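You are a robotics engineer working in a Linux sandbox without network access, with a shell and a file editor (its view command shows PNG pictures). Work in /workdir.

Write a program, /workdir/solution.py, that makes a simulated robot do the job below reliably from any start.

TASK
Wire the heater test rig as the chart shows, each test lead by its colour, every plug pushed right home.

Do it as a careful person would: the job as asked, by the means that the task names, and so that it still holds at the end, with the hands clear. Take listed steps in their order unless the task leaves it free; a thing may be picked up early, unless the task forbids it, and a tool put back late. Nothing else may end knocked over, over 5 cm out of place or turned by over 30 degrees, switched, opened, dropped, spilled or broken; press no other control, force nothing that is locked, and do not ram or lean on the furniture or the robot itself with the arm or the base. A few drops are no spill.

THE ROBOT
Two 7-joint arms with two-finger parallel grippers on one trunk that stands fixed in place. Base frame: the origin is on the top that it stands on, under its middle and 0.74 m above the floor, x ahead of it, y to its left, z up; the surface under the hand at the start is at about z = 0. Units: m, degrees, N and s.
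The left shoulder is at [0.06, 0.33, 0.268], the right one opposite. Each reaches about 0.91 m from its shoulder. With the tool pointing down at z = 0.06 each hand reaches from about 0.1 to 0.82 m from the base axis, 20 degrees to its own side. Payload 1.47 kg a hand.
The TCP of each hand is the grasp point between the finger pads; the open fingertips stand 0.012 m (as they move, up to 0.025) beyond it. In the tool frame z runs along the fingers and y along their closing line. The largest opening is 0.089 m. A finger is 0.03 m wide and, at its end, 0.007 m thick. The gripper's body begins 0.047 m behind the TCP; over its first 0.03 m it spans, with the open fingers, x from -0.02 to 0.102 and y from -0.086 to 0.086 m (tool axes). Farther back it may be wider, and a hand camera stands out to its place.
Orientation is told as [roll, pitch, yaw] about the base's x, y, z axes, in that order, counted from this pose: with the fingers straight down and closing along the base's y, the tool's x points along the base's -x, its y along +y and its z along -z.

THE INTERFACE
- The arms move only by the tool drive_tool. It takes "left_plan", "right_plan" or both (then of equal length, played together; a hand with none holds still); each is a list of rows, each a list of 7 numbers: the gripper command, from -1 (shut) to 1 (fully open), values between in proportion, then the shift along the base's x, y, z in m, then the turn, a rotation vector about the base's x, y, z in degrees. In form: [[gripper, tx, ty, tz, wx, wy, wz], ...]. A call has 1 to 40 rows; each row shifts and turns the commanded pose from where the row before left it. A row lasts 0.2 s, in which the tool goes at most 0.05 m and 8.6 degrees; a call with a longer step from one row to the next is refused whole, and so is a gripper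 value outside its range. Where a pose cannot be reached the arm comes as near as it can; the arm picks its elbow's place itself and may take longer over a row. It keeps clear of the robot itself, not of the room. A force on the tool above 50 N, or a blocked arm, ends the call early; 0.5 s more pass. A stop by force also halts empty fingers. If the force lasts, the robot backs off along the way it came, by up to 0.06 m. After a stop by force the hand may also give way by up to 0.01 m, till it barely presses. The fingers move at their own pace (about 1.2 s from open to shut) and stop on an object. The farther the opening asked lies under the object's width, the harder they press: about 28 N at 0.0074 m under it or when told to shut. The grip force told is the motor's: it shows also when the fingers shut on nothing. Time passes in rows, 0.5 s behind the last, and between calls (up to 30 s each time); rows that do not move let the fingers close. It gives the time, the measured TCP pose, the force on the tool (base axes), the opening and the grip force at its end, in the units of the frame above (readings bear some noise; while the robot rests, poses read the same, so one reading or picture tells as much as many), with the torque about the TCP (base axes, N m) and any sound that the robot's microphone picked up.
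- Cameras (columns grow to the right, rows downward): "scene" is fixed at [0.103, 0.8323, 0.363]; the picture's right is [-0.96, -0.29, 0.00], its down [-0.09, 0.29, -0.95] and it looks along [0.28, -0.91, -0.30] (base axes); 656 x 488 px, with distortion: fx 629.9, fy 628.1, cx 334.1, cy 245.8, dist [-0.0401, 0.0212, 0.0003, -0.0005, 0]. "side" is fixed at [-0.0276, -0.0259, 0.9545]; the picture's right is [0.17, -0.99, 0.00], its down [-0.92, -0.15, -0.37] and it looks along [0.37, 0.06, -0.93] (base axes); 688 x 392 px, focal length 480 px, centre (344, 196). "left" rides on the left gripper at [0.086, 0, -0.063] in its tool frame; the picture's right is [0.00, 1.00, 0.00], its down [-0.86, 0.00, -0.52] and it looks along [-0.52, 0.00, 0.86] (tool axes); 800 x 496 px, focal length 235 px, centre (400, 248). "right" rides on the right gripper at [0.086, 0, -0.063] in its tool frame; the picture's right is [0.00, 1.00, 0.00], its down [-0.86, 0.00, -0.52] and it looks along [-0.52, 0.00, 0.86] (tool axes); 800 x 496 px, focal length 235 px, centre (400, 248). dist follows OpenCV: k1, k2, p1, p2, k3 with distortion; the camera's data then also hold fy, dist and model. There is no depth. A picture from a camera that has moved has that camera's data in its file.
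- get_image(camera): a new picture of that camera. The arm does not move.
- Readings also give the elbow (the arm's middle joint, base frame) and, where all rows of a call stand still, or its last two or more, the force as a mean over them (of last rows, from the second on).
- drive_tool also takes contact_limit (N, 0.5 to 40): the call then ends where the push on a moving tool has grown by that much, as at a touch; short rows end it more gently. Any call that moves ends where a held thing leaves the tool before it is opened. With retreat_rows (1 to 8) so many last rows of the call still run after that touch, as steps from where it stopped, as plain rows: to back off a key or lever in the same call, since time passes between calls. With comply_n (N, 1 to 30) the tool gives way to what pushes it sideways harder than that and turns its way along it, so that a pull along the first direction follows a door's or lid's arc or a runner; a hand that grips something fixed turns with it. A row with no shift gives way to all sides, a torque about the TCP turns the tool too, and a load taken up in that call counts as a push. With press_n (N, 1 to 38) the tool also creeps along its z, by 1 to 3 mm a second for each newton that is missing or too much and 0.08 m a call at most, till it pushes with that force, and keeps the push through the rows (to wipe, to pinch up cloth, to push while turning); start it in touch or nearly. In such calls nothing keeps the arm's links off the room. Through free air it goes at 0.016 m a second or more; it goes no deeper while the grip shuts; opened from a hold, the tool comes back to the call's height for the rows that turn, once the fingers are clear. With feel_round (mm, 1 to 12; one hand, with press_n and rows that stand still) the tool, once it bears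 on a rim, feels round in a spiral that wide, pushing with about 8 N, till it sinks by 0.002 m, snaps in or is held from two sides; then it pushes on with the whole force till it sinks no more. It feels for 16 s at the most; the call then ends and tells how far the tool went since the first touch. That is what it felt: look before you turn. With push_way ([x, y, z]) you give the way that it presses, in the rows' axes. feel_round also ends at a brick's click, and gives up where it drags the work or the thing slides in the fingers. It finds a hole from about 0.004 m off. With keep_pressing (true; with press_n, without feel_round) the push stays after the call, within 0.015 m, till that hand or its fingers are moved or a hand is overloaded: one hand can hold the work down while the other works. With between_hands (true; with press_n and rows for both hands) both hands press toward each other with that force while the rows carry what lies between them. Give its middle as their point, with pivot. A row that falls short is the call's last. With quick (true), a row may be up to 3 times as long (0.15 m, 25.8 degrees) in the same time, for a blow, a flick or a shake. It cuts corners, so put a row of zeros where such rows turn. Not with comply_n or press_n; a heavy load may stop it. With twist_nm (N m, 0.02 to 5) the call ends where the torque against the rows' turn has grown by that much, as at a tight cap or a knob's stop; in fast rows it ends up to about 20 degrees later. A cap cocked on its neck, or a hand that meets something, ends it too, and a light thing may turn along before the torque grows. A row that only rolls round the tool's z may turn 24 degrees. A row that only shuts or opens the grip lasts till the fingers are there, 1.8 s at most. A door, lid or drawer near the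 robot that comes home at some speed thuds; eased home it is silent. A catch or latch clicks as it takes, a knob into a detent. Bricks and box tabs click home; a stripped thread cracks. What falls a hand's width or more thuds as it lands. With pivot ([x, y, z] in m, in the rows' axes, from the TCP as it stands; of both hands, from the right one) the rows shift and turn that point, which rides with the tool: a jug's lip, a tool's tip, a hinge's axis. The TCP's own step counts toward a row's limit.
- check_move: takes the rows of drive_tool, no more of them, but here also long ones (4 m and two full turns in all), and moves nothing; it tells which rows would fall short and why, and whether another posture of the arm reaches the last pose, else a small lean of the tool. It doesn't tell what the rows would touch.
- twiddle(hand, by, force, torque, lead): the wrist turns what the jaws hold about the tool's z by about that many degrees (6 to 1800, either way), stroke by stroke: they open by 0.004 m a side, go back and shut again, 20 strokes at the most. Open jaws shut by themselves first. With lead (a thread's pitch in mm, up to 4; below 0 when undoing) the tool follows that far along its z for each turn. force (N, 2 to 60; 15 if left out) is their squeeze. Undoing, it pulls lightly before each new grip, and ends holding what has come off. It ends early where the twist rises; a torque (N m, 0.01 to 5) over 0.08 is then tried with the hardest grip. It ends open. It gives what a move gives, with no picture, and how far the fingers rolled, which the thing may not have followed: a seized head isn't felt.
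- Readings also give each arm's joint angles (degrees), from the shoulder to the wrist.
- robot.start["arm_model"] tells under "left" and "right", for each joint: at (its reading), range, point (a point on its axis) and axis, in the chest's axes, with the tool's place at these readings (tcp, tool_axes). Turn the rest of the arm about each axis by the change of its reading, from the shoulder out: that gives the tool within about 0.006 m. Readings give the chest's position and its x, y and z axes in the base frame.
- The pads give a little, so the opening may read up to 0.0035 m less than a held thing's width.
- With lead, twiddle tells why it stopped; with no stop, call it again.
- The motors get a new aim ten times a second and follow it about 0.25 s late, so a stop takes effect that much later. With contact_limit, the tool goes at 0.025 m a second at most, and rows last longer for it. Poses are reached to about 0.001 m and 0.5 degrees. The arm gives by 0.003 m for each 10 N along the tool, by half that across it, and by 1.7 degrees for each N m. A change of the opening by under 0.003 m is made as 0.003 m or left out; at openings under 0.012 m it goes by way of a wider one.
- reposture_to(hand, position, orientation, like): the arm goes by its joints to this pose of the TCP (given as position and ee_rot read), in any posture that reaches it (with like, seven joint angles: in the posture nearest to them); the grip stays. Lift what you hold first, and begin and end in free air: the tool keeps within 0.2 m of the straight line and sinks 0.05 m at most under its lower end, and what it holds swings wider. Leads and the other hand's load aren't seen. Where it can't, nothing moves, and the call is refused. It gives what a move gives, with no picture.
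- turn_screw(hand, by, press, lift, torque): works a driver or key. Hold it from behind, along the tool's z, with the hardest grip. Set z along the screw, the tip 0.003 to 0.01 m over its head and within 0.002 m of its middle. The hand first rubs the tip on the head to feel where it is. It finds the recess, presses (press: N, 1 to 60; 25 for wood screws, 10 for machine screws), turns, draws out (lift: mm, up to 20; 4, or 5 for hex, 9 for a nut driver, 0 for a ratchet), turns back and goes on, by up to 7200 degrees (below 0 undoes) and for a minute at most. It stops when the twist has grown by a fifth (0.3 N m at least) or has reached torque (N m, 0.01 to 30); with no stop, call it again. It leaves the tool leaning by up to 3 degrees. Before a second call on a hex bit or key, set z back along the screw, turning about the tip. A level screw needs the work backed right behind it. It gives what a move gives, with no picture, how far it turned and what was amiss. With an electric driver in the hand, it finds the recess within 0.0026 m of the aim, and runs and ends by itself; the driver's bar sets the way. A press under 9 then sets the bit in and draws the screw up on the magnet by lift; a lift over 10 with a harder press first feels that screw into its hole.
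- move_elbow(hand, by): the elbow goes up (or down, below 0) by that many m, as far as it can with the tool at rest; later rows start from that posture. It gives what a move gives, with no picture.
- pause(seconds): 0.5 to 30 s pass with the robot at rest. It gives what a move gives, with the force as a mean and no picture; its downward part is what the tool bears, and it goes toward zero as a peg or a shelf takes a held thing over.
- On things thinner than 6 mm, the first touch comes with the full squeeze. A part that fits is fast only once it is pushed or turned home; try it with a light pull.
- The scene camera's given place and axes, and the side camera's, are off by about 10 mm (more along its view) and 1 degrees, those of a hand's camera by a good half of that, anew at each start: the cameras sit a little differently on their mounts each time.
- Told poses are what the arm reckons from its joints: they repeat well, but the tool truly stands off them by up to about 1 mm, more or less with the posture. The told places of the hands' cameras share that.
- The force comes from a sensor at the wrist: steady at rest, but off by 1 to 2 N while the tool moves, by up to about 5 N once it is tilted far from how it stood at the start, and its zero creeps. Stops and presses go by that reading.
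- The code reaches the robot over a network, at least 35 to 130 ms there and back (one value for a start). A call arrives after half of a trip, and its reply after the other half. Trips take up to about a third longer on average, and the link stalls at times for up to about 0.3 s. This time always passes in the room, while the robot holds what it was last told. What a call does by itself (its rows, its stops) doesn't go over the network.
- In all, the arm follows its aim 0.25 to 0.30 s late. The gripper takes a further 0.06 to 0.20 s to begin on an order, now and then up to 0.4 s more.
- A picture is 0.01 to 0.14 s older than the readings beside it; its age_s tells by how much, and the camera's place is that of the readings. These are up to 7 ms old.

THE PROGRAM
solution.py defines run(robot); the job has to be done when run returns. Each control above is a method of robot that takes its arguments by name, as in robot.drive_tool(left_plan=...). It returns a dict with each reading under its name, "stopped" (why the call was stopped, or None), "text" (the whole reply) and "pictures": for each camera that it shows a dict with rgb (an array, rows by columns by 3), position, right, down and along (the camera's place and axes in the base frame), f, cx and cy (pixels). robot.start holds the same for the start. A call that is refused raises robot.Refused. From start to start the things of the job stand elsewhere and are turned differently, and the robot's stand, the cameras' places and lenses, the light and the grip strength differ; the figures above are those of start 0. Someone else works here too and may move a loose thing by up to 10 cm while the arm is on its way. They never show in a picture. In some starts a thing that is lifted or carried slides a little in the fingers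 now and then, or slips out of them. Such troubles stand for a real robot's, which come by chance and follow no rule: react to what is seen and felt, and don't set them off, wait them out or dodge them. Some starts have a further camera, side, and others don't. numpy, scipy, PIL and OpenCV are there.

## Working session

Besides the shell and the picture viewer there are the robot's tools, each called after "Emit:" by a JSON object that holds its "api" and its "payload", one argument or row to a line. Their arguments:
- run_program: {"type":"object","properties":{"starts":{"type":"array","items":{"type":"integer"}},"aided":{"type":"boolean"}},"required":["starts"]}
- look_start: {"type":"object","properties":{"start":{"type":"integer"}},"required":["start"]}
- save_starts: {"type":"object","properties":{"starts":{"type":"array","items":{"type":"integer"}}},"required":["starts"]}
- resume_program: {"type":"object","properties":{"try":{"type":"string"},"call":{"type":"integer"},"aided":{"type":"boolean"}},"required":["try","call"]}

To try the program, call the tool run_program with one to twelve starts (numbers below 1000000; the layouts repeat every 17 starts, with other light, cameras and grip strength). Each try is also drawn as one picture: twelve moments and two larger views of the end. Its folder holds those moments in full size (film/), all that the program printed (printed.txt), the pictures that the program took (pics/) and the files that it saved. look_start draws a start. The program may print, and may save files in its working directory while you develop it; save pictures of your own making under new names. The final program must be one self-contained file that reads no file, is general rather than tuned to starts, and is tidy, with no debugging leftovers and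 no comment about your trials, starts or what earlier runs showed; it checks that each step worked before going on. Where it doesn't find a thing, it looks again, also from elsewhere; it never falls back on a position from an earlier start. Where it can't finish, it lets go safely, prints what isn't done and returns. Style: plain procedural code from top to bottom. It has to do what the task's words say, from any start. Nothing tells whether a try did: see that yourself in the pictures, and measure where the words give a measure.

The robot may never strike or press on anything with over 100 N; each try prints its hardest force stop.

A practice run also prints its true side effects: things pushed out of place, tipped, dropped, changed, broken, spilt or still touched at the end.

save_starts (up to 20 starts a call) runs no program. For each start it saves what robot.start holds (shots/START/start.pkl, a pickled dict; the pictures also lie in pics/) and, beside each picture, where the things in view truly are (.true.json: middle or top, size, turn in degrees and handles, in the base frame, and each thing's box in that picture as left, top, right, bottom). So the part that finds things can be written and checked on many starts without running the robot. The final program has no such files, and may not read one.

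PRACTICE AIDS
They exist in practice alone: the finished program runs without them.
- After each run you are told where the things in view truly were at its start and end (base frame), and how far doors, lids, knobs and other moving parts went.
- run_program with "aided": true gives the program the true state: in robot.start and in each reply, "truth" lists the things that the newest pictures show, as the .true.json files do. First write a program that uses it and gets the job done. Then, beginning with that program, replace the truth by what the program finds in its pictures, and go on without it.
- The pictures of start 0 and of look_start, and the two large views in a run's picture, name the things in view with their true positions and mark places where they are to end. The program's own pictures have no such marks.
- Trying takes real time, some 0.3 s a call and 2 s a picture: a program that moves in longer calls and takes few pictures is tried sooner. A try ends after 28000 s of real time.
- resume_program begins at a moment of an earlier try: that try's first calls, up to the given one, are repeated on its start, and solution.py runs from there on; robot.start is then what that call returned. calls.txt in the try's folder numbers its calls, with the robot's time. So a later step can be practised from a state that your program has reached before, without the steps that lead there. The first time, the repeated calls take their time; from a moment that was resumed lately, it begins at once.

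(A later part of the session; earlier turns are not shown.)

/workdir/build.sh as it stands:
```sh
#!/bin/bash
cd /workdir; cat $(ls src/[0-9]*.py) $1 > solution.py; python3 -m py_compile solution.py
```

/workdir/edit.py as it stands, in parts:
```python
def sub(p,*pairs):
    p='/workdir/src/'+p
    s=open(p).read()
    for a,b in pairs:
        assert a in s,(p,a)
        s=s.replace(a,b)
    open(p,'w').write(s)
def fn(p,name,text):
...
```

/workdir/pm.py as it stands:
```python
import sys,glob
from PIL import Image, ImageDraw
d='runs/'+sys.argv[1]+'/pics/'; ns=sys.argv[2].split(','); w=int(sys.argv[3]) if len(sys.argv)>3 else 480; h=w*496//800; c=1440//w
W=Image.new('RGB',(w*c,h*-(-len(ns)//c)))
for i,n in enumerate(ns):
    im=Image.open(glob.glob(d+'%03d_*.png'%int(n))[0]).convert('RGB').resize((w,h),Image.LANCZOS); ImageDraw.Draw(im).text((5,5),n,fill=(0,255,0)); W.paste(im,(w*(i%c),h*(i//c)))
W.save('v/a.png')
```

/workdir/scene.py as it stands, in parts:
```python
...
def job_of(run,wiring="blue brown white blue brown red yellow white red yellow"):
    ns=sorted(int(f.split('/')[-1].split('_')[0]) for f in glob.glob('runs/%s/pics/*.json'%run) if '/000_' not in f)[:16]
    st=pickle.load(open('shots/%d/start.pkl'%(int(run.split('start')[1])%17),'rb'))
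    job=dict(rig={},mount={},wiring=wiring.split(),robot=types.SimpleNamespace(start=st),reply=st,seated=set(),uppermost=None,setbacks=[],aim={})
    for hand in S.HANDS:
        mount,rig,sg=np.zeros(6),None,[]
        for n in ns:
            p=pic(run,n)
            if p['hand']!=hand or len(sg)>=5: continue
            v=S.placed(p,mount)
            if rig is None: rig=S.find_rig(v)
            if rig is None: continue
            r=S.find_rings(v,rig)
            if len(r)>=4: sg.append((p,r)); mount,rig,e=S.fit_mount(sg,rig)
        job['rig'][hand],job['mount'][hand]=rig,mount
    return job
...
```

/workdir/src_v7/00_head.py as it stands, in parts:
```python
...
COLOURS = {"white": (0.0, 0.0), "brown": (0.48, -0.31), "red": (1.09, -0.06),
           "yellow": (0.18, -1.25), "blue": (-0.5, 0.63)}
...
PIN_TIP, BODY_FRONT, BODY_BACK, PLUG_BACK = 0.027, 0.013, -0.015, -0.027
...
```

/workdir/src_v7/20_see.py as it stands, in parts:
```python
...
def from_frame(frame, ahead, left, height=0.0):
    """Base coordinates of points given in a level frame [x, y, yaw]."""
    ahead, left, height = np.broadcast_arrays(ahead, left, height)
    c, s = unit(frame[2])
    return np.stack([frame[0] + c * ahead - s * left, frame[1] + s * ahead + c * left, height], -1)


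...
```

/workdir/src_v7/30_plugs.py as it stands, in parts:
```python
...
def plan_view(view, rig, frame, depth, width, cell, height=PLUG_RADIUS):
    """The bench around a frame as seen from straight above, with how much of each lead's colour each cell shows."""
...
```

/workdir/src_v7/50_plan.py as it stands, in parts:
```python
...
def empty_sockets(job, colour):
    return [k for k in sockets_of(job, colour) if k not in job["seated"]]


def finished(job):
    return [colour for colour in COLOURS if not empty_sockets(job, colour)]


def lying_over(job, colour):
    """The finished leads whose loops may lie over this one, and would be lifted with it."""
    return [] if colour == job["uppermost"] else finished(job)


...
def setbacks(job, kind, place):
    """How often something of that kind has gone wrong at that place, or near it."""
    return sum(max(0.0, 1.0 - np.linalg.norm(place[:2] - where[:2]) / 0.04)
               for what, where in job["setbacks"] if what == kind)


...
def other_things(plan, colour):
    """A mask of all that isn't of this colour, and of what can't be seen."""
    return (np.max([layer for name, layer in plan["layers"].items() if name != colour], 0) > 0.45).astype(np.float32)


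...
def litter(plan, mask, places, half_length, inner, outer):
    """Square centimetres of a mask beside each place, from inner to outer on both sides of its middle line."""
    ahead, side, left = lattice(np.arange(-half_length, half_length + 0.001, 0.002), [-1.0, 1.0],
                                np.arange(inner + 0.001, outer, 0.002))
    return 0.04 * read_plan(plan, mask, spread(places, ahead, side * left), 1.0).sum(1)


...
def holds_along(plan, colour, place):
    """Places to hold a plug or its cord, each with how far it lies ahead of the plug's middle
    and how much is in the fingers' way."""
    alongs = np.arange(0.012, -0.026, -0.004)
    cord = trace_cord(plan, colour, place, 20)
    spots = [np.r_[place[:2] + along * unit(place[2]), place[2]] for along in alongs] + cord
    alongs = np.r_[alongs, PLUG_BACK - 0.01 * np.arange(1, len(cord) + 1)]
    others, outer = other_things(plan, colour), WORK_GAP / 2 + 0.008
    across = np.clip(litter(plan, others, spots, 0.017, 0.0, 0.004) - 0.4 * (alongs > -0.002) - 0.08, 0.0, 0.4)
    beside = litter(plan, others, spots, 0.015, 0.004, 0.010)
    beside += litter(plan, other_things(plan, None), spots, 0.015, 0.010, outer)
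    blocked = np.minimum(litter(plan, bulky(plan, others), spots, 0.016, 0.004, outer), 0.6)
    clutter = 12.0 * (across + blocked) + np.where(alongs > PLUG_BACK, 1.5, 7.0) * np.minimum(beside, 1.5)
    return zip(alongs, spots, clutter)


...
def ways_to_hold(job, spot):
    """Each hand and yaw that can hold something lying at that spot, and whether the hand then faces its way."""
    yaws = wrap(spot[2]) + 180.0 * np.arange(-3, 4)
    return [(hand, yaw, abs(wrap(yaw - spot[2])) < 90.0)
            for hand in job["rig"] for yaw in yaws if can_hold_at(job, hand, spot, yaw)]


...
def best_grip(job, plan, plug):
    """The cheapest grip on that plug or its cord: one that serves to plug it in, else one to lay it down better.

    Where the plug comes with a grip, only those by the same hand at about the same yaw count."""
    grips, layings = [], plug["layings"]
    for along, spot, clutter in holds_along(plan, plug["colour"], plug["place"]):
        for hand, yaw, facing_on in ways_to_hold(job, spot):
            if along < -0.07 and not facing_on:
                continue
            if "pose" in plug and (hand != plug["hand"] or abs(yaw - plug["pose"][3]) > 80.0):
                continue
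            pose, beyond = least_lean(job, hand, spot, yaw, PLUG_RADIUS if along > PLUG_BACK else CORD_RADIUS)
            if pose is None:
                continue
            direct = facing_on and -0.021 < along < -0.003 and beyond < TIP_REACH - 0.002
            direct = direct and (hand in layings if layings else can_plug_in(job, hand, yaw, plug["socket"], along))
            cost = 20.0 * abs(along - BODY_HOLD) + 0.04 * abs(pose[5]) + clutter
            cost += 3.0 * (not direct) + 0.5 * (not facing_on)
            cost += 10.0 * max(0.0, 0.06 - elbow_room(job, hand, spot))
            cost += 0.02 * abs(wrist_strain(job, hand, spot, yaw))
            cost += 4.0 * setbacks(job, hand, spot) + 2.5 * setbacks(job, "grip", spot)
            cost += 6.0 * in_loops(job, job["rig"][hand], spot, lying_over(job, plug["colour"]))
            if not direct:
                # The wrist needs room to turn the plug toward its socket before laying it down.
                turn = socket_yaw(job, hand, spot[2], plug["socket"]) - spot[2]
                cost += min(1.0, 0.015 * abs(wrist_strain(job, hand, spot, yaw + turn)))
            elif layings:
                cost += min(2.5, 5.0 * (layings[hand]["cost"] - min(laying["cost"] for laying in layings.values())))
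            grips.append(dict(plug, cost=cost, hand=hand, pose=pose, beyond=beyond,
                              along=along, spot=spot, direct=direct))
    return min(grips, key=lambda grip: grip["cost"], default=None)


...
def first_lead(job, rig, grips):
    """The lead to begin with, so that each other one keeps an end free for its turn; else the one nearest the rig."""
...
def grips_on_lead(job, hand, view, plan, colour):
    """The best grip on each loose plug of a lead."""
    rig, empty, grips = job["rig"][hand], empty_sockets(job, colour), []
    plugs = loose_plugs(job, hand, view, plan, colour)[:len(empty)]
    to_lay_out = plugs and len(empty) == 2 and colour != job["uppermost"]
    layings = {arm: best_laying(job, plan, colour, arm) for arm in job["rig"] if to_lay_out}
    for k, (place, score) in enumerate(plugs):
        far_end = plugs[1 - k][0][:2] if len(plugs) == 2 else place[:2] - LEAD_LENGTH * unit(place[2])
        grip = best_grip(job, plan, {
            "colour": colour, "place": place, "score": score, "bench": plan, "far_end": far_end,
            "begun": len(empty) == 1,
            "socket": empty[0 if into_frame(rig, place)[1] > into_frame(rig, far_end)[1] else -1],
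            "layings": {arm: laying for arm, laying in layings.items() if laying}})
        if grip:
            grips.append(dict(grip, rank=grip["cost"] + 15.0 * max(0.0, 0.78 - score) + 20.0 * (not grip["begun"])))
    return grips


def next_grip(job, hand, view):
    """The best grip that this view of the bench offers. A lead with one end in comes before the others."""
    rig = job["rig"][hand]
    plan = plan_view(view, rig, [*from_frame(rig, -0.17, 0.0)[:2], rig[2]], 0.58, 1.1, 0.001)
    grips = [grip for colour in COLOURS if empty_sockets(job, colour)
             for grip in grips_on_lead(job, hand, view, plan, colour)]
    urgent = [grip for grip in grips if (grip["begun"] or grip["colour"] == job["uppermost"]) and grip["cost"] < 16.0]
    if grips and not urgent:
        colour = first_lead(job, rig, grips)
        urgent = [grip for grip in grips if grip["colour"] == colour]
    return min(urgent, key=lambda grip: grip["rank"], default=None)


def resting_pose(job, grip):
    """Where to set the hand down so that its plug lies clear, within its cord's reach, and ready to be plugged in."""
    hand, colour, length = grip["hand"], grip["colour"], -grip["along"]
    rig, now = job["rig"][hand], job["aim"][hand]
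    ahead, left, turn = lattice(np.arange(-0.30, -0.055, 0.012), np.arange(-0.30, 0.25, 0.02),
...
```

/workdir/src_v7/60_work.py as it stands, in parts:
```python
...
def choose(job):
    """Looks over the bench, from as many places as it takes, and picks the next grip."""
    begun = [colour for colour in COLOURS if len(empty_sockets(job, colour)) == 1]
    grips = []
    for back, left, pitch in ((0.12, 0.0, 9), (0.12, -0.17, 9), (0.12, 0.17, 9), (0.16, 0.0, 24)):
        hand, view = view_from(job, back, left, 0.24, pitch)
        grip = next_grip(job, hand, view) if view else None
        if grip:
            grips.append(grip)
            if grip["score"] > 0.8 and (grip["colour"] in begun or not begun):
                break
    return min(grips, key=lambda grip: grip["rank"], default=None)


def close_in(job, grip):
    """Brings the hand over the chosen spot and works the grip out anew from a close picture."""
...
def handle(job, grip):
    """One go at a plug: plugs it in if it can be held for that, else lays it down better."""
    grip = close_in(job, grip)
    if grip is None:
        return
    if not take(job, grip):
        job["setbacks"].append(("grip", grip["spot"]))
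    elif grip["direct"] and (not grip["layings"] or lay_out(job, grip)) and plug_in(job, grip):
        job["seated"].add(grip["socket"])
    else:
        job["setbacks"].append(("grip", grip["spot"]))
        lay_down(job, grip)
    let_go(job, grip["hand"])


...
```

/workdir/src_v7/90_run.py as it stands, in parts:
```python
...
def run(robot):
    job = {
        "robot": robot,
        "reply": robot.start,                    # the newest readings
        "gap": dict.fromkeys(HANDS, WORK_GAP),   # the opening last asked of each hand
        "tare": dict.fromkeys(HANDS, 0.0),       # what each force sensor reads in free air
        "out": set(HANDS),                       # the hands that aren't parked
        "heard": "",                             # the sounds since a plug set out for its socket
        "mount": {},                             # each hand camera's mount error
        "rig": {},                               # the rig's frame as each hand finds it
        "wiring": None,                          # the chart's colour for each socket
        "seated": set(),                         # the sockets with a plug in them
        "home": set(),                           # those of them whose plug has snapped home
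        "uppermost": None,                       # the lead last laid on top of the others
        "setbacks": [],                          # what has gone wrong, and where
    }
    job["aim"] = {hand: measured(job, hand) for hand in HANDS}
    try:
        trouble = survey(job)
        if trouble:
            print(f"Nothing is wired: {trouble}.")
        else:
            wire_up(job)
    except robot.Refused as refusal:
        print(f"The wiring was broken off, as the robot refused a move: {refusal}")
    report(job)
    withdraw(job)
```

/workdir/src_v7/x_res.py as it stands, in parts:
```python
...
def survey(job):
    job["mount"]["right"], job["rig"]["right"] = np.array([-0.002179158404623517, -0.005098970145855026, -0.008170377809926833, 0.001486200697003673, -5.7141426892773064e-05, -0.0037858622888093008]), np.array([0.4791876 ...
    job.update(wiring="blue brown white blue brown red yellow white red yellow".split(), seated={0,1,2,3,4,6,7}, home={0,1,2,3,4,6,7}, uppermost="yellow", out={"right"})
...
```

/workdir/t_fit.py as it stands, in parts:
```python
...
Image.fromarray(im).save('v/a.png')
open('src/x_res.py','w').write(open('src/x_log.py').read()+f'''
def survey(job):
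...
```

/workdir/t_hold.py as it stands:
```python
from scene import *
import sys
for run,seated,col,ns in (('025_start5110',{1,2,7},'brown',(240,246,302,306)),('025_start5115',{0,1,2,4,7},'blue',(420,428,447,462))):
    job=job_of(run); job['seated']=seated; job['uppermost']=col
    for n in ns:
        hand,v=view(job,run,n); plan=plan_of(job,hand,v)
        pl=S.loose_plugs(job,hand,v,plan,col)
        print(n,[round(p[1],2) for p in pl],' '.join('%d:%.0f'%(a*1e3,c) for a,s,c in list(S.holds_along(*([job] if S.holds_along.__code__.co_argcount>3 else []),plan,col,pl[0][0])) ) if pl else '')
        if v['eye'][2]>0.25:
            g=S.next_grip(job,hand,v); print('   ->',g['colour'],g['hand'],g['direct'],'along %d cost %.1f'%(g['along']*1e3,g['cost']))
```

View /workdir/v/a.png

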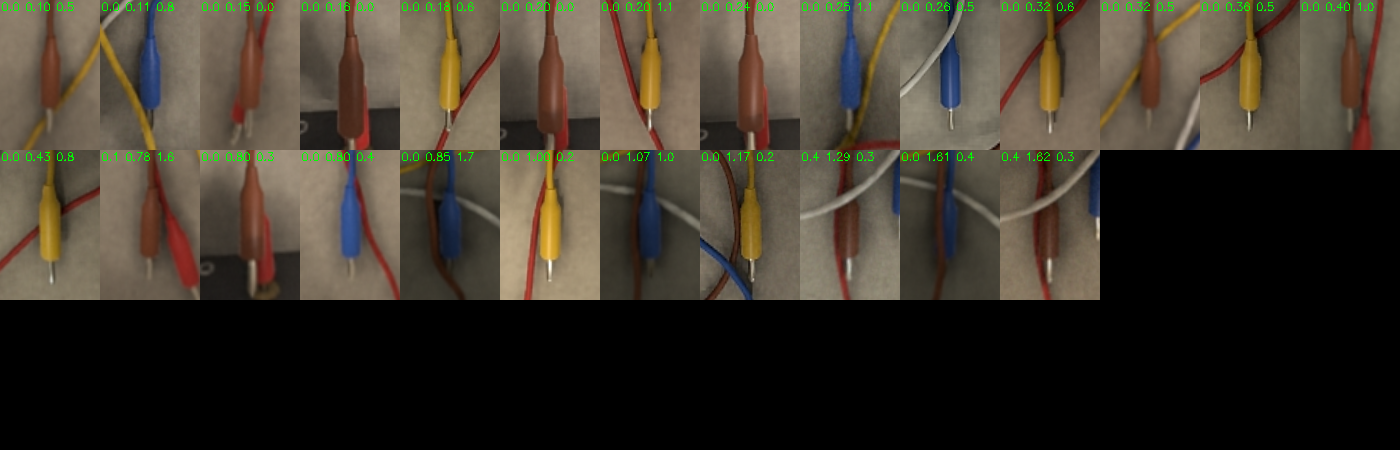

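```bash
cd /workdir && cat edit.py && python3 - <<'E'
from edit import *
sub('50_plan.py',
('''    beside = litter(plan, others, spots, 0.015, 0.004, 0.010)
    beside += litter(plan, other_things(plan, None), spots, 0.015, 0.010, outer)
''','''    between = litter(plan, others, spots, 0.015, 0.004, 0.010)
    alongside = np.clip(between - 0.45, 0.0, 0.45)
    beside = between + litter(plan, other_things(plan, None), spots, 0.015, 0.010, outer)
'''),
('''    clutter = 12.0 * (across + blocked) + np.where(alongs > PLUG_BACK, 1.5, 7.0) * np.minimum(beside, 1.5)
''','''    clutter = 12.0 * (across + alongside + blocked) + np.where(alongs > PLUG_BACK, 1.5, 7.0) * np.minimum(beside, 1.5)
'''),
('''            grips.append(dict(plug, cost=cost, hand=hand, pose=pose, beyond=beyond,
''','''            grips.append(dict(plug, cost=cost, clutter=clutter, hand=hand, pose=pose, beyond=beyond,
'''),
('''            "begun": len(empty) == 1,
''',''),
('''            grips.append(dict(grip, rank=grip["cost"] + 15.0 * max(0.0, 0.78 - score) + 20.0 * (not grip["begun"])))
''','''            doubt = 15.0 * max(0.0, 0.78 - score) + 4.0 * max(0, job["stalls"][colour] - 3)
            grips.append(dict(grip, rank=grip["cost"] + doubt))
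'''),
('''def lying_over(job, colour):''','''def under_way(job):
    """The leads that are laid out or have one end in."""
    return [colour for colour in COLOURS if colour not in finished(job)
            and (colour == job["uppermost"] or len(empty_sockets(job, colour)) == 1)]


def lying_over(job, colour):'''))
fn('50_plan.py','next_grip','''def next_grip(job, hand, view):
    """The best grip that this view of the bench offers.

    A lead that is under way comes first; but where another hems its plug in, that one is taken away before."""
    rig = job["rig"][hand]
    plan = plan_view(view, rig, [*from_frame(rig, -0.17, 0.0)[:2], rig[2]], 0.58, 1.1, 0.001)
    grips = sorted((grip for colour in COLOURS if empty_sockets(job, colour)
                    for grip in grips_on_lead(job, hand, view, plan, colour)), key=lambda grip: grip["rank"])
    urgent = [grip for grip in grips if grip["colour"] in under_way(job) and grip["rank"] < 16.0]
    if urgent:
        best = min(urgent, key=lambda grip: grip["rank"] - 5.0 * (grip["colour"] == job["uppermost"]))
        neighbours = (grip for grip in grips if best["clutter"] > 4.0 and grip["rank"] < best["rank"] - 3.0
                      and litter(plan, plan["layers"][grip["colour"]], best["place"], 0.024, 0.0, 0.018)[0] > 0.6)
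        return dict(next(neighbours, best), urgent=True)
    colour = first_lead(job, rig, grips) if grips else None
    return next((dict(grip, urgent=False) for grip in grips if grip["colour"] == colour), None)
''')
sub('60_work.py',
('''    begun = [colour for colour in COLOURS if len(empty_sockets(job, colour)) == 1]
''',''),
('''(grip["colour"] in begun or not begun):''','''(grip["urgent"] or not under_way(job)):'''),
('''    return min(grips, key=lambda grip: grip["rank"], default=None)
''','''    return min(grips, key=lambda grip: (not grip["urgent"], grip["rank"]), default=None)
'''),
('''    grip = close_in(job, grip)
    if grip is None:
        return
''','''    job["stalls"][grip["colour"]] += 1
    grip = close_in(job, grip)
    if grip is None:
        return
'''),
('''        job["seated"].add(grip["socket"])
    else:''','''        job["seated"].add(grip["socket"])
        job["stalls"][grip["colour"]] = 0
    else:'''))
sub('90_run.py',
('''        "setbacks": [], ''','''        "stalls": dict.fromkeys(COLOURS, 0),     # the goes at each lead since a plug of it last went in
        "setbacks": [], '''))
E
./build.sh; python3 lint.py; sed -i "s/setbacks=\[\],aim={})/setbacks=[],aim={},stalls=dict.fromkeys(S.COLOURS,0))/" scene.py; python3 t_hold.py | cut -c1-150; cat src/x_res.py
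```

```text
def sub(p,*pairs):
    p='/workdir/src/'+p
    s=open(p).read()
    for a,b in pairs:
        assert a in s,(p,a)
        s=s.replace(a,b)
    open(p,'w').write(s)
def fn(p,name,text):
    import re
    p='/workdir/src/'+p
    s=open(p).read()
    a=s.index('def '+name+'(')
    m=re.search(r'\n\n\n(def |# )',s[a:])
    b=a+m.start() if m else len(s.rstrip())
    s=s[:a]+text.strip()+s[b:] if text.strip() else s[:a].rstrip('\n')+s[b:]
    open(p,'w').write(s)
unused top {'run'}
blank runs 0 lines 1418
240 [np.float64(0.93)] 12:9 8:9 4:9 0:9 -4:11 -8:13 -12:16 -16:17 -20:16 -24:12 -37:8 -47:9 -56:13 -67:17 -77:13 -87:11 -97:13 -107:12 -117:10 -127:14
   -> red right True along -8 cost 0.5
246 [np.float64(0.95)] 12:9 8:9 4:9 0:9 -4:9 -8:12 -12:15 -16:16 -20:14 -24:11 -37:13 -47:7 -56:10 -67:16 -77:14 -87:13 -97:12 -107:14 -117:11 -127:13
302 [np.float64(0.93)] 12:7 8:7 4:6 0:7 -4:7 -8:7 -12:7 -16:7 -20:8 -24:8 -37:10 -47:9 -56:9 -67:8 -77:8 -87:8 -97:8 -107:8 -117:13 -127:15 -137:17 -1
   -> red left True along -8 cost 0.3
306 [np.float64(0.9)] 12:6 8:6 4:3 0:1 -4:0 -8:0 -12:0 -16:1 -20:3 -24:5 -37:14 -47:10 -56:9 -67:10 -77:9 -87:9 -97:9 -107:9 -117:13 -127:14 -137:15 -
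420 [np.float64(0.97)] 12:7 8:8 4:8 0:8 -4:8 -8:8 -12:8 -16:8 -20:8 -24:8 -37:16 -47:17 -56:17 -67:13 -77:8 -87:6 -97:3 -107:0 -117:0 -127:0 -137:0 -1
   -> blue left False along -107 cost 5.5
428 [np.float64(0.96), np.float64(0.6)] 12:8 8:8 4:8 0:8 -4:8 -8:8 -12:8 -16:8 -20:8 -24:8 -37:17 -47:18 -56:18 -67:17 -77:7 -87:6 -97:3 -107:0 -117:0
447 [] 
   -> yellow right True along -8 cost 0.0
462 [np.float64(0.81), np.float64(0.61)] 12:7 8:7 4:7 0:7 -4:8 -8:8 -12:8 -16:8 -20:8 -24:8 -37:18 -47:18 -56:18 -67:15 -77:7 -87:6 -97:4 -107:1 -117:


# dev-only logging wrapper
LOG = open("log.txt", "w")
np.set_printoptions(suppress=True, linewidth=200)
def note(*w): print(*w, file=LOG, flush=True)
def _trace(job, hand, n, options):
    r = job["reply"]
    note("  ", r["time_s"], hand[0], n, r[hand + "_position"], r[hand + "_ee_rot"], "F", r[hand + "_wrist_force"], "gap", r[hand + "_finger_gap"],
         "el", np.round(r[hand + "_elbow"], 2).tolist(), "q", np.round(r[hand + "_joint angles"]).astype(int).tolist(), options or "", r.get("heard", ""), (r["stopped"] or "")[:110])
def _tell(word, g):
    if g: note(word, g["colour"], g["socket"], g["hand"], "direct" if g["direct"] else "relay", "cost %.2f along %.3f roll %d mess 0" % (g["cost"], g["along"], g["pose"][5]), np.round(g["place"], 4), round(g["pose"][3]))
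def _after(name, f):
    g = globals()[name]
    def w(*a, **k):
        r = g(*a, **k); f(r, *a, **k); return r
    globals()[name] = w
_after("drive", lambda r, job, hand, rows, **o: _trace(job, hand, len(rows), o))
_after("reposture", lambda r, job, hand, *a: _trace(job, hand, 0, "reposture") if r else note("refused"))
_after("choose", lambda r, job: (note("shot p%03d_over" % job["reply"]["time_s"]), _tell("plan", r)))
_after("close_in", lambda r, *a: _tell("close", r))
_after("take", lambda r, job, g: note("took", job["reply"][g["hand"] + "_finger_gap"], r))
_after("lay_out", lambda r, job, g: note("fly", g["socket"], r))
_after("lay_down", lambda r, *a: note("lay down"))
_after("press_home", lambda r, *a: note("press", a[2], r))
_after("plug_in", lambda r, *a: note("SEATED" if r else "FAILED"))
_after("seated_fit", lambda r, *a: note("check", "%.0f/%.1f" % (r[0] * 100, r[1] * 1000)))
_after("press_again", lambda r, job, k: note("again", k))

def survey(job):
    job["mount"]["right"], job["rig"]["right"] = np.array([-0.002179158404623517, -0.005098970145855026, -0.008170377809926833, 0.001486200697003673, -5.7141426892773064e-05, -0.0037858622888093008]), np.array([0.47918765082404197, -0.2556858114074222, 30.79754634330612])
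    job.update(wiring="blue brown white blue brown red yellow white red yellow".split(), seated={0,1,2,3,4,6,7}, home={0,1,2,3,4,6,7}, uppermost="yellow", out={"right"})
def wire_up(job):
    for _ in range(3):
        if 9 not in job["seated"]: handle(job, choose(job))
```

```bash
cd /workdir && python3 - <<'E'
from edit import *
sub('50_plan.py',
('''        for hand, yaw, facing_on in ways_to_hold(job, spot):
            if along < -0.07''','''        clutter += 2.5 * setbacks(job, "grip", spot)
        for hand, yaw, facing_on in ways_to_hold(job, spot):
            if along < -0.07'''),
('''            cost += 4.0 * setbacks(job, hand, spot) + 2.5 * setbacks(job, "grip", spot)
''','''            cost += 4.0 * setbacks(job, hand, spot)
'''))
sub('60_work.py',('''if grip["score"] > 0.8 and (grip''','''if grip["score"] > 0.8 and grip["clutter"] < 4.0 and (grip'''))
sub('x_log.py',('roll %d mess 0" % (g["cost"], g["along"], g["pose"][5])','roll %d mess %.2f" % (g["cost"], g["along"], g["pose"][5], g["clutter"])'))
E
cat > mkres.py <<'E'
"""mkres.py RUN seated uppermost out goes -> builds solution.py that carries on from such a state"""
import sys,os
from scene import *
job=job_of(sys.argv[1]); s=open('src/x_log.py').read()+'\ndef survey(job):\n'
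for h in S.HANDS: s+='    job["mount"][%r], job["rig"][%r] = np.array(%s), np.array(%s)\n'%(h,h,job['mount'][h].tolist(),job['rig'][h].tolist())
s+='    job.update(wiring=%r, seated={%s}, home={%s}, uppermost=%r, out={%r})\n'%(job['wiring'],sys.argv[2],sys.argv[2],sys.argv[3],sys.argv[4])
open('src/x_res.py','w').write(s); os.system('./build.sh src/x_res.py')
E
./build.sh; python3 mkres.py 025_start5110 1,2,7 brown left; tail -3 solution.py | cut -c1-200
```

```text
    job["mount"]['left'], job["rig"]['left'] = np.array([-6.490610118639975e-05, -0.0021119986102522263, 0.011447079490833388, 0.003787822002465101, -0.001818232676268313, -0.0007539667222738074]), np
    job["mount"]['right'], job["rig"]['right'] = np.array([0.002026909734589245, -0.0017648160105913984, -0.013005204059374033, 0.0005081133530175795, 0.00626903561555782, 0.0044867144686945365]), np.
    job.update(wiring=['blue', 'brown', 'white', 'blue', 'brown', 'red', 'yellow', 'white', 'red', 'yellow'], seated={1,2,7}, home={1,2,7}, uppermost='brown', out={'left'})
```

Emit:
{"api": "resume_program", "payload": {
  "try": "025_start5110",
  "call": 200
}}

```text
start 5110: the program ran to its end; ended at 1177 s after 377 calls; force stops 0; side effects: none; picture: runs/039_start5110/film.png
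truly, at the start (base frame, m): white test lead middle [0.334, -0.008, 0.003]; white banana plug middle [0.384, 0.174, 0.006], turned 17.0 degrees; white banana plug middle [0.284, -0.191, 0.006], turned 72.0 degrees; brown test lead middle [0.282, -0.049, 0.003]; brown banana plug middle [0.355, 0.125, 0.006], turned 81.0 degrees; brown banana plug middle [0.228, -0.229, 0.006], turned 13.0 degrees; blue test lead middle [0.295, 0.063, 0.003]; blue banana plug middle [0.351, 0.244, 0.006], turned 40.0 degrees; blue banana plug middle [0.238, -0.117, 0.006], turned 108.0 degrees; yellow test lead middle [0.214, -0.029, 0.003]; yellow banana plug middle [0.267, 0.152, 0.006], turned 141.0 degrees; yellow banana plug middle [0.162, -0.211, 0.006], turned 9.0 degrees; red test lead middle [0.231, 0.094, 0.003]; red banana plug middle [0.297, 0.271, 0.006], turned 3.0 degrees; red banana plug middle [0.164, -0.082, 0.006], turned 128.0 degrees; scrap tray middle [0.472, 0.368, 0.013], turned -104.0 degrees
truly, at the end (base frame, m): white test lead middle [0.294, 0.036, 0.014]; white banana plug middle [0.348, -0.092, 0.032], turned 28.0 degrees; white banana plug middle [0.403, 0.123, 0.032], turned 78.0 degrees; brown test lead middle [0.301, 0.127, 0.016]; brown banana plug middle [0.381, 0.036, 0.032], turned 66.0 degrees; brown banana plug middle [0.415, 0.169, 0.032], turned 127.0 degrees; blue test lead middle [0.313, 0.174, 0.015]; blue banana plug middle [0.425, 0.21, 0.032], turned -84.0 degrees; blue banana plug middle [0.393, 0.082, 0.032], turned -146.0 degrees; yellow test lead middle [0.246, -0.093, 0.015]; yellow banana plug middle [0.359, -0.051, 0.032], turned -105.0 degrees; yellow banana plug middle [0.326, -0.179, 0.032], turned 109.0 degrees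; red test lead middle [0.259, -0.05, 0.015]; red banana plug middle [0.336, -0.139, 0.032], turned -85.0 degrees; red banana plug middle [0.37, -0.005, 0.032], turned -114.0 degrees
```

```bash
cd /workdir && ./lg.sh 039_start5110; python3 mkres.py 025_start5115 0,1,2,4,7 blue right
```

```text
393 red5 Rd c0.5 t 11.6 T fly 8 T P 22 T OK
504 red5 Rd c1.1 >d-4 m0.6 t 11.6 T lay
539 red5 Ld c0.0 t 11.6 T P 22 F P 38 T OK
646 bro4 Rd c0.5 t 11.6 T P 22 T OK
718 blu0 Ld c0.0 t 11.6 T fly 0 T P 22 T OK
822 blu3 Rd c0.1 t 11.6 T P 22 T OK
910 yel6 Lr c4.2 >r-67 t 3.6 T lay
950 yel9 Ld c1.6 t 11.6 T fly 9 T P 22 F P 38 T OK
109 yel6 Ld c0.3 t 11.6 T P 22 T OK 93/0.2 96/-1.3 96/0.7 92/-0.4 96/-1.2 96/-0.9 93/-2.8 96/-1.7 94/-1.4 98/-3.0
```

Emit:
{"api": "resume_program", "payload": {
  "try": "025_start5115",
  "call": 366
}}

```text
start 5115: the program ran to its end; ended at 1573 s after 393 calls; force stops 1, the hardest at 54 N; side effects: none; picture: runs/040_start5115/film.png
truly, at the start (base frame, m): white test lead middle [0.472, -0.319, 0.003]; white banana plug middle [0.383, -0.153, 0.006], turned 51.0 degrees; white banana plug middle [0.561, -0.486, 0.006], turned 150.0 degrees; brown test lead middle [0.359, -0.225, 0.003]; brown banana plug middle [0.271, -0.057, 0.006], turned 178.0 degrees; brown banana plug middle [0.448, -0.392, 0.006], turned 48.0 degrees; blue test lead middle [0.425, -0.399, 0.003]; blue banana plug middle [0.325, -0.239, 0.006], turned 71.0 degrees; blue banana plug middle [0.528, -0.557, 0.006], turned 159.0 degrees; yellow test lead middle [0.316, -0.254, 0.003]; yellow banana plug middle [0.223, -0.09, 0.006], turned -178.0 degrees; yellow banana plug middle [0.412, -0.418, 0.006], turned 64.0 degrees; red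 test lead middle [0.379, -0.467, 0.003]; red banana plug middle [0.276, -0.309, 0.006], turned 56.0 degrees; red banana plug middle [0.482, -0.626, 0.006], turned -179.0 degrees; knurled nut middle [0.14, 0.097, 0.091], turned -59.0 degrees
truly, at the end (base frame, m): white test lead middle [0.396, -0.305, 0.014]; white banana plug middle [0.411, -0.166, 0.032], turned 96.0 degrees; white banana plug middle [0.526, -0.356, 0.032], turned 124.0 degrees; brown test lead middle [0.336, -0.228, 0.015]; brown banana plug middle [0.386, -0.125, 0.032], turned 111.0 degrees; brown banana plug middle [0.458, -0.243, 0.032], turned -56.0 degrees; blue test lead middle [0.318, -0.201, 0.016]; blue banana plug middle [0.433, -0.202, 0.032], turned 114.0 degrees; blue banana plug middle [0.365, -0.089, 0.032], turned -66.0 degrees; yellow test lead middle [0.452, -0.427, 0.015]; yellow banana plug middle [0.572, -0.433, 0.032], turned 78.0 degrees; yellow banana plug middle [0.504, -0.32, 0.032], turned 170.0 degrees; red test lead middle [0.429, -0.387, 0.015]; red banana plug middle [0.551, -0.398, 0.032], turned 121.0 degrees; red banana plug middle [0.479, -0.279, 0.032], turned -112.0 degrees
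```

```bash
cd /workdir && ./lg.sh 040_start5115; grep -c "50 N" runs/040_start5115/log.txt; grep -h -o -E "\): [a-zA-Z ']+" runs/0[12]*/log.txt runs/04*/log.txt | cut -c1-50 | sort | uniq -c | sort -rn | head
```

```text
791 blu3 Rr c5.4 >r12 m2.1 t 19.2 F
811 blu3 Rr c7.4 >r12 m4.0 t 18.5 F
856 blu3 Rr c9.3 >r12 m6.3 t 12 T lay
898 blu3 Ld c0.2 t 12 T P 22 F P 38 T OK
100 yel9 Rd c0.0 t 11.7 T fly 6 T P 22 T OK
112 yel9 Rr c3.5 >r-8 t 11.7 T lay
116 yel9 Rr c4.1 >r-37 t 6.5 T lay
120 yel9 Rd c0.0 t 11.7 T P 22 T OK
126 red8 Rd c0.0 t 11.7 T fly 5 T P 22 T OK
136 red8 Rd c0.3 t 12.5 T P 22 T OK 93/0.4 97/-0.3 96/0.8 92/0.7 0/-2.0 97/-0.3 93/-0.8 95/-0.7 94/-0.6 96/-2.9
144 bro4 Rr c4.8 >r-47 t 3.1 T lay
148 bro4 Rd c0.2 t 11.7 T P 22 T OK 93/-0.0 97/-0.9 96/0.4 92/0.7 95/-0.7 95/-0.6 93/-1.0 96/-0.9 94/-0.6 96/-1.0
0
    792 ): the force on the tool changed by as much as was
    421 ): it sank and bears again
     14 ): the arm was blocked 
      8 ): the held thing left the tool
      6 ): the force on the tool passed its limit at 
      3 ): the arm was blocked
```

```bash
cd /workdir && ls runs/040_start5115/pics | grep png | head -12 | tr '\n' ' '; grep -E "^plan|^close" runs/040_start5115/log.txt | head -6; grep -B2 -m1 "^took" runs/040_start5115/log.txt | cut -c1-200
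```

```text
416_right.png 420_right.png 424_right.png 435_right.png 439_right.png 449_right.png 453_right.png 457_right.png 462_right.png 466_right.png 483_right.png 491_left.png plan blue 3 right relay cost 5.41 along 0.012 roll 0 mess 1.20 [  0.2997  -0.4216 286.5711] 107
close blue 3 right relay cost 6.31 along 0.012 roll 0 mess 2.09 [  0.2989  -0.42   286.5711] 107
plan blue 3 right relay cost 7.38 along 0.012 roll 0 mess 3.17 [  0.2995  -0.4215 286.445 ] 106
close blue 3 right relay cost 8.18 along 0.012 roll 0 mess 3.96 [  0.299   -0.42   286.7305] 107
plan blue 3 right relay cost 9.31 along 0.012 roll 0 mess 5.09 [  0.2988  -0.4215 286.648 ] 107
close blue 3 right relay cost 10.52 along 0.012 roll 0 mess 6.30 [  0.2988  -0.4198 286.6594] 107
   800.9 r 4 [0.302, -0.4317, 0.0699] [-0.3, 0.0, 106.6] F [0.9, -0.1, -0.8] gap 0.0192 el [-0.0, -0.3, 0.56] q [-25, -24, 3, 170, 2, 34, 49]   
   803.5 r 12 [0.3029, -0.4319, 0.0341] [-0.4, 0.1, 106.6] F [1.0, 0.4, -0.7] gap 0.0192 el [0.04, -0.32, 0.56] q [-25, -14, 3, 171, 2, 23, 49] {'contact_limit': 5.0}  stopped in row 10 (right hand): 
took 0.0192 False
```

```bash
cd /workdir && python3 pm.py 040_start5115 416,424,466 480; grep -B3 -m2 "^took" runs/040_start5115/log.txt | cut -c1-130,175-290
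```

```text
   799.5 r 1 [0.3035, -0.4335, 0.1202] [-0.4, 0.1, 106.6] F [1.3, -0.1, -1.2] gap 0.0192 el [-0.04, -0.28, 0.54] q [-25, -33, 2, 1
   800.9 r 4 [0.302, -0.4317, 0.0699] [-0.3, 0.0, 106.6] F [0.9, -0.1, -0.8] gap 0.0192 el [-0.0, -0.3, 0.56] q [-25, -24, 3, 170,
   803.5 r 12 [0.3029, -0.4319, 0.0341] [-0.4, 0.1, 106.6] F [1.0, 0.4, -0.7] gap 0.0192 el [0.04, -0.32, 0.56] q [-25, -14, 3, 17d in row 10 (right hand): the force on the tool changed by as much as was asked; the commanded pose now 
took 0.0192 False
--
   819.7 r 1 [0.303, -0.4328, 0.12] [0.0, 0.0, 106.4] F [1.3, 0.2, -1.2] gap 0.0185 el [-0.05, -0.28, 0.54] q [-25, -33, 2, 166, 2
   821.1 r 4 [0.3025, -0.4312, 0.0702] [0.0, 0.0, 106.4] F [1.4, 0.1, -0.9] gap 0.0185 el [-0.0, -0.3, 0.56] q [-25, -24, 3, 170, 
   823.6 r 12 [0.3026, -0.4312, 0.0342] [0.0, 0.0, 106.4] F [1.2, -0.1, -0.8] gap 0.0185 el [0.04, -0.32, 0.57] q [-25, -14, 3, 17d in row 10 (right hand): the force on the tool changed by as much as was asked; the commanded pose now 
took 0.0185 False
```

View /workdir/v/a.png

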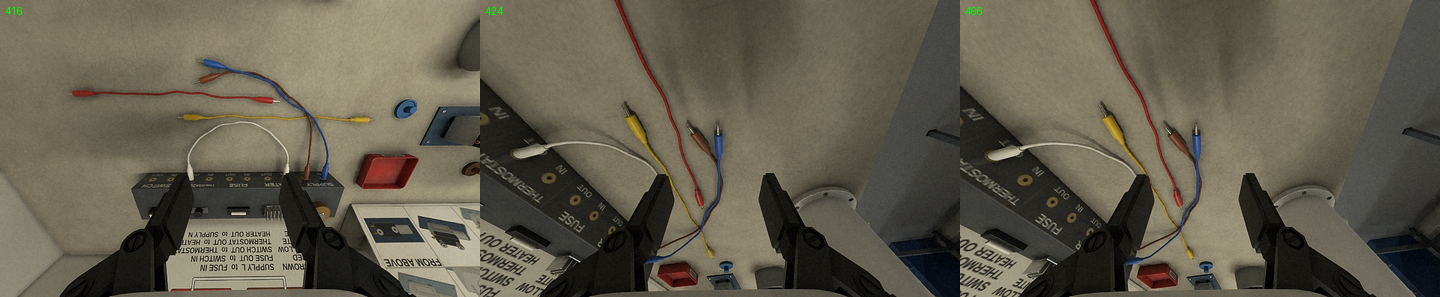

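```bash
cd /workdir && cp -r src src_v8 && ./build.sh src/x_log.py
```

```text
(no output)
```

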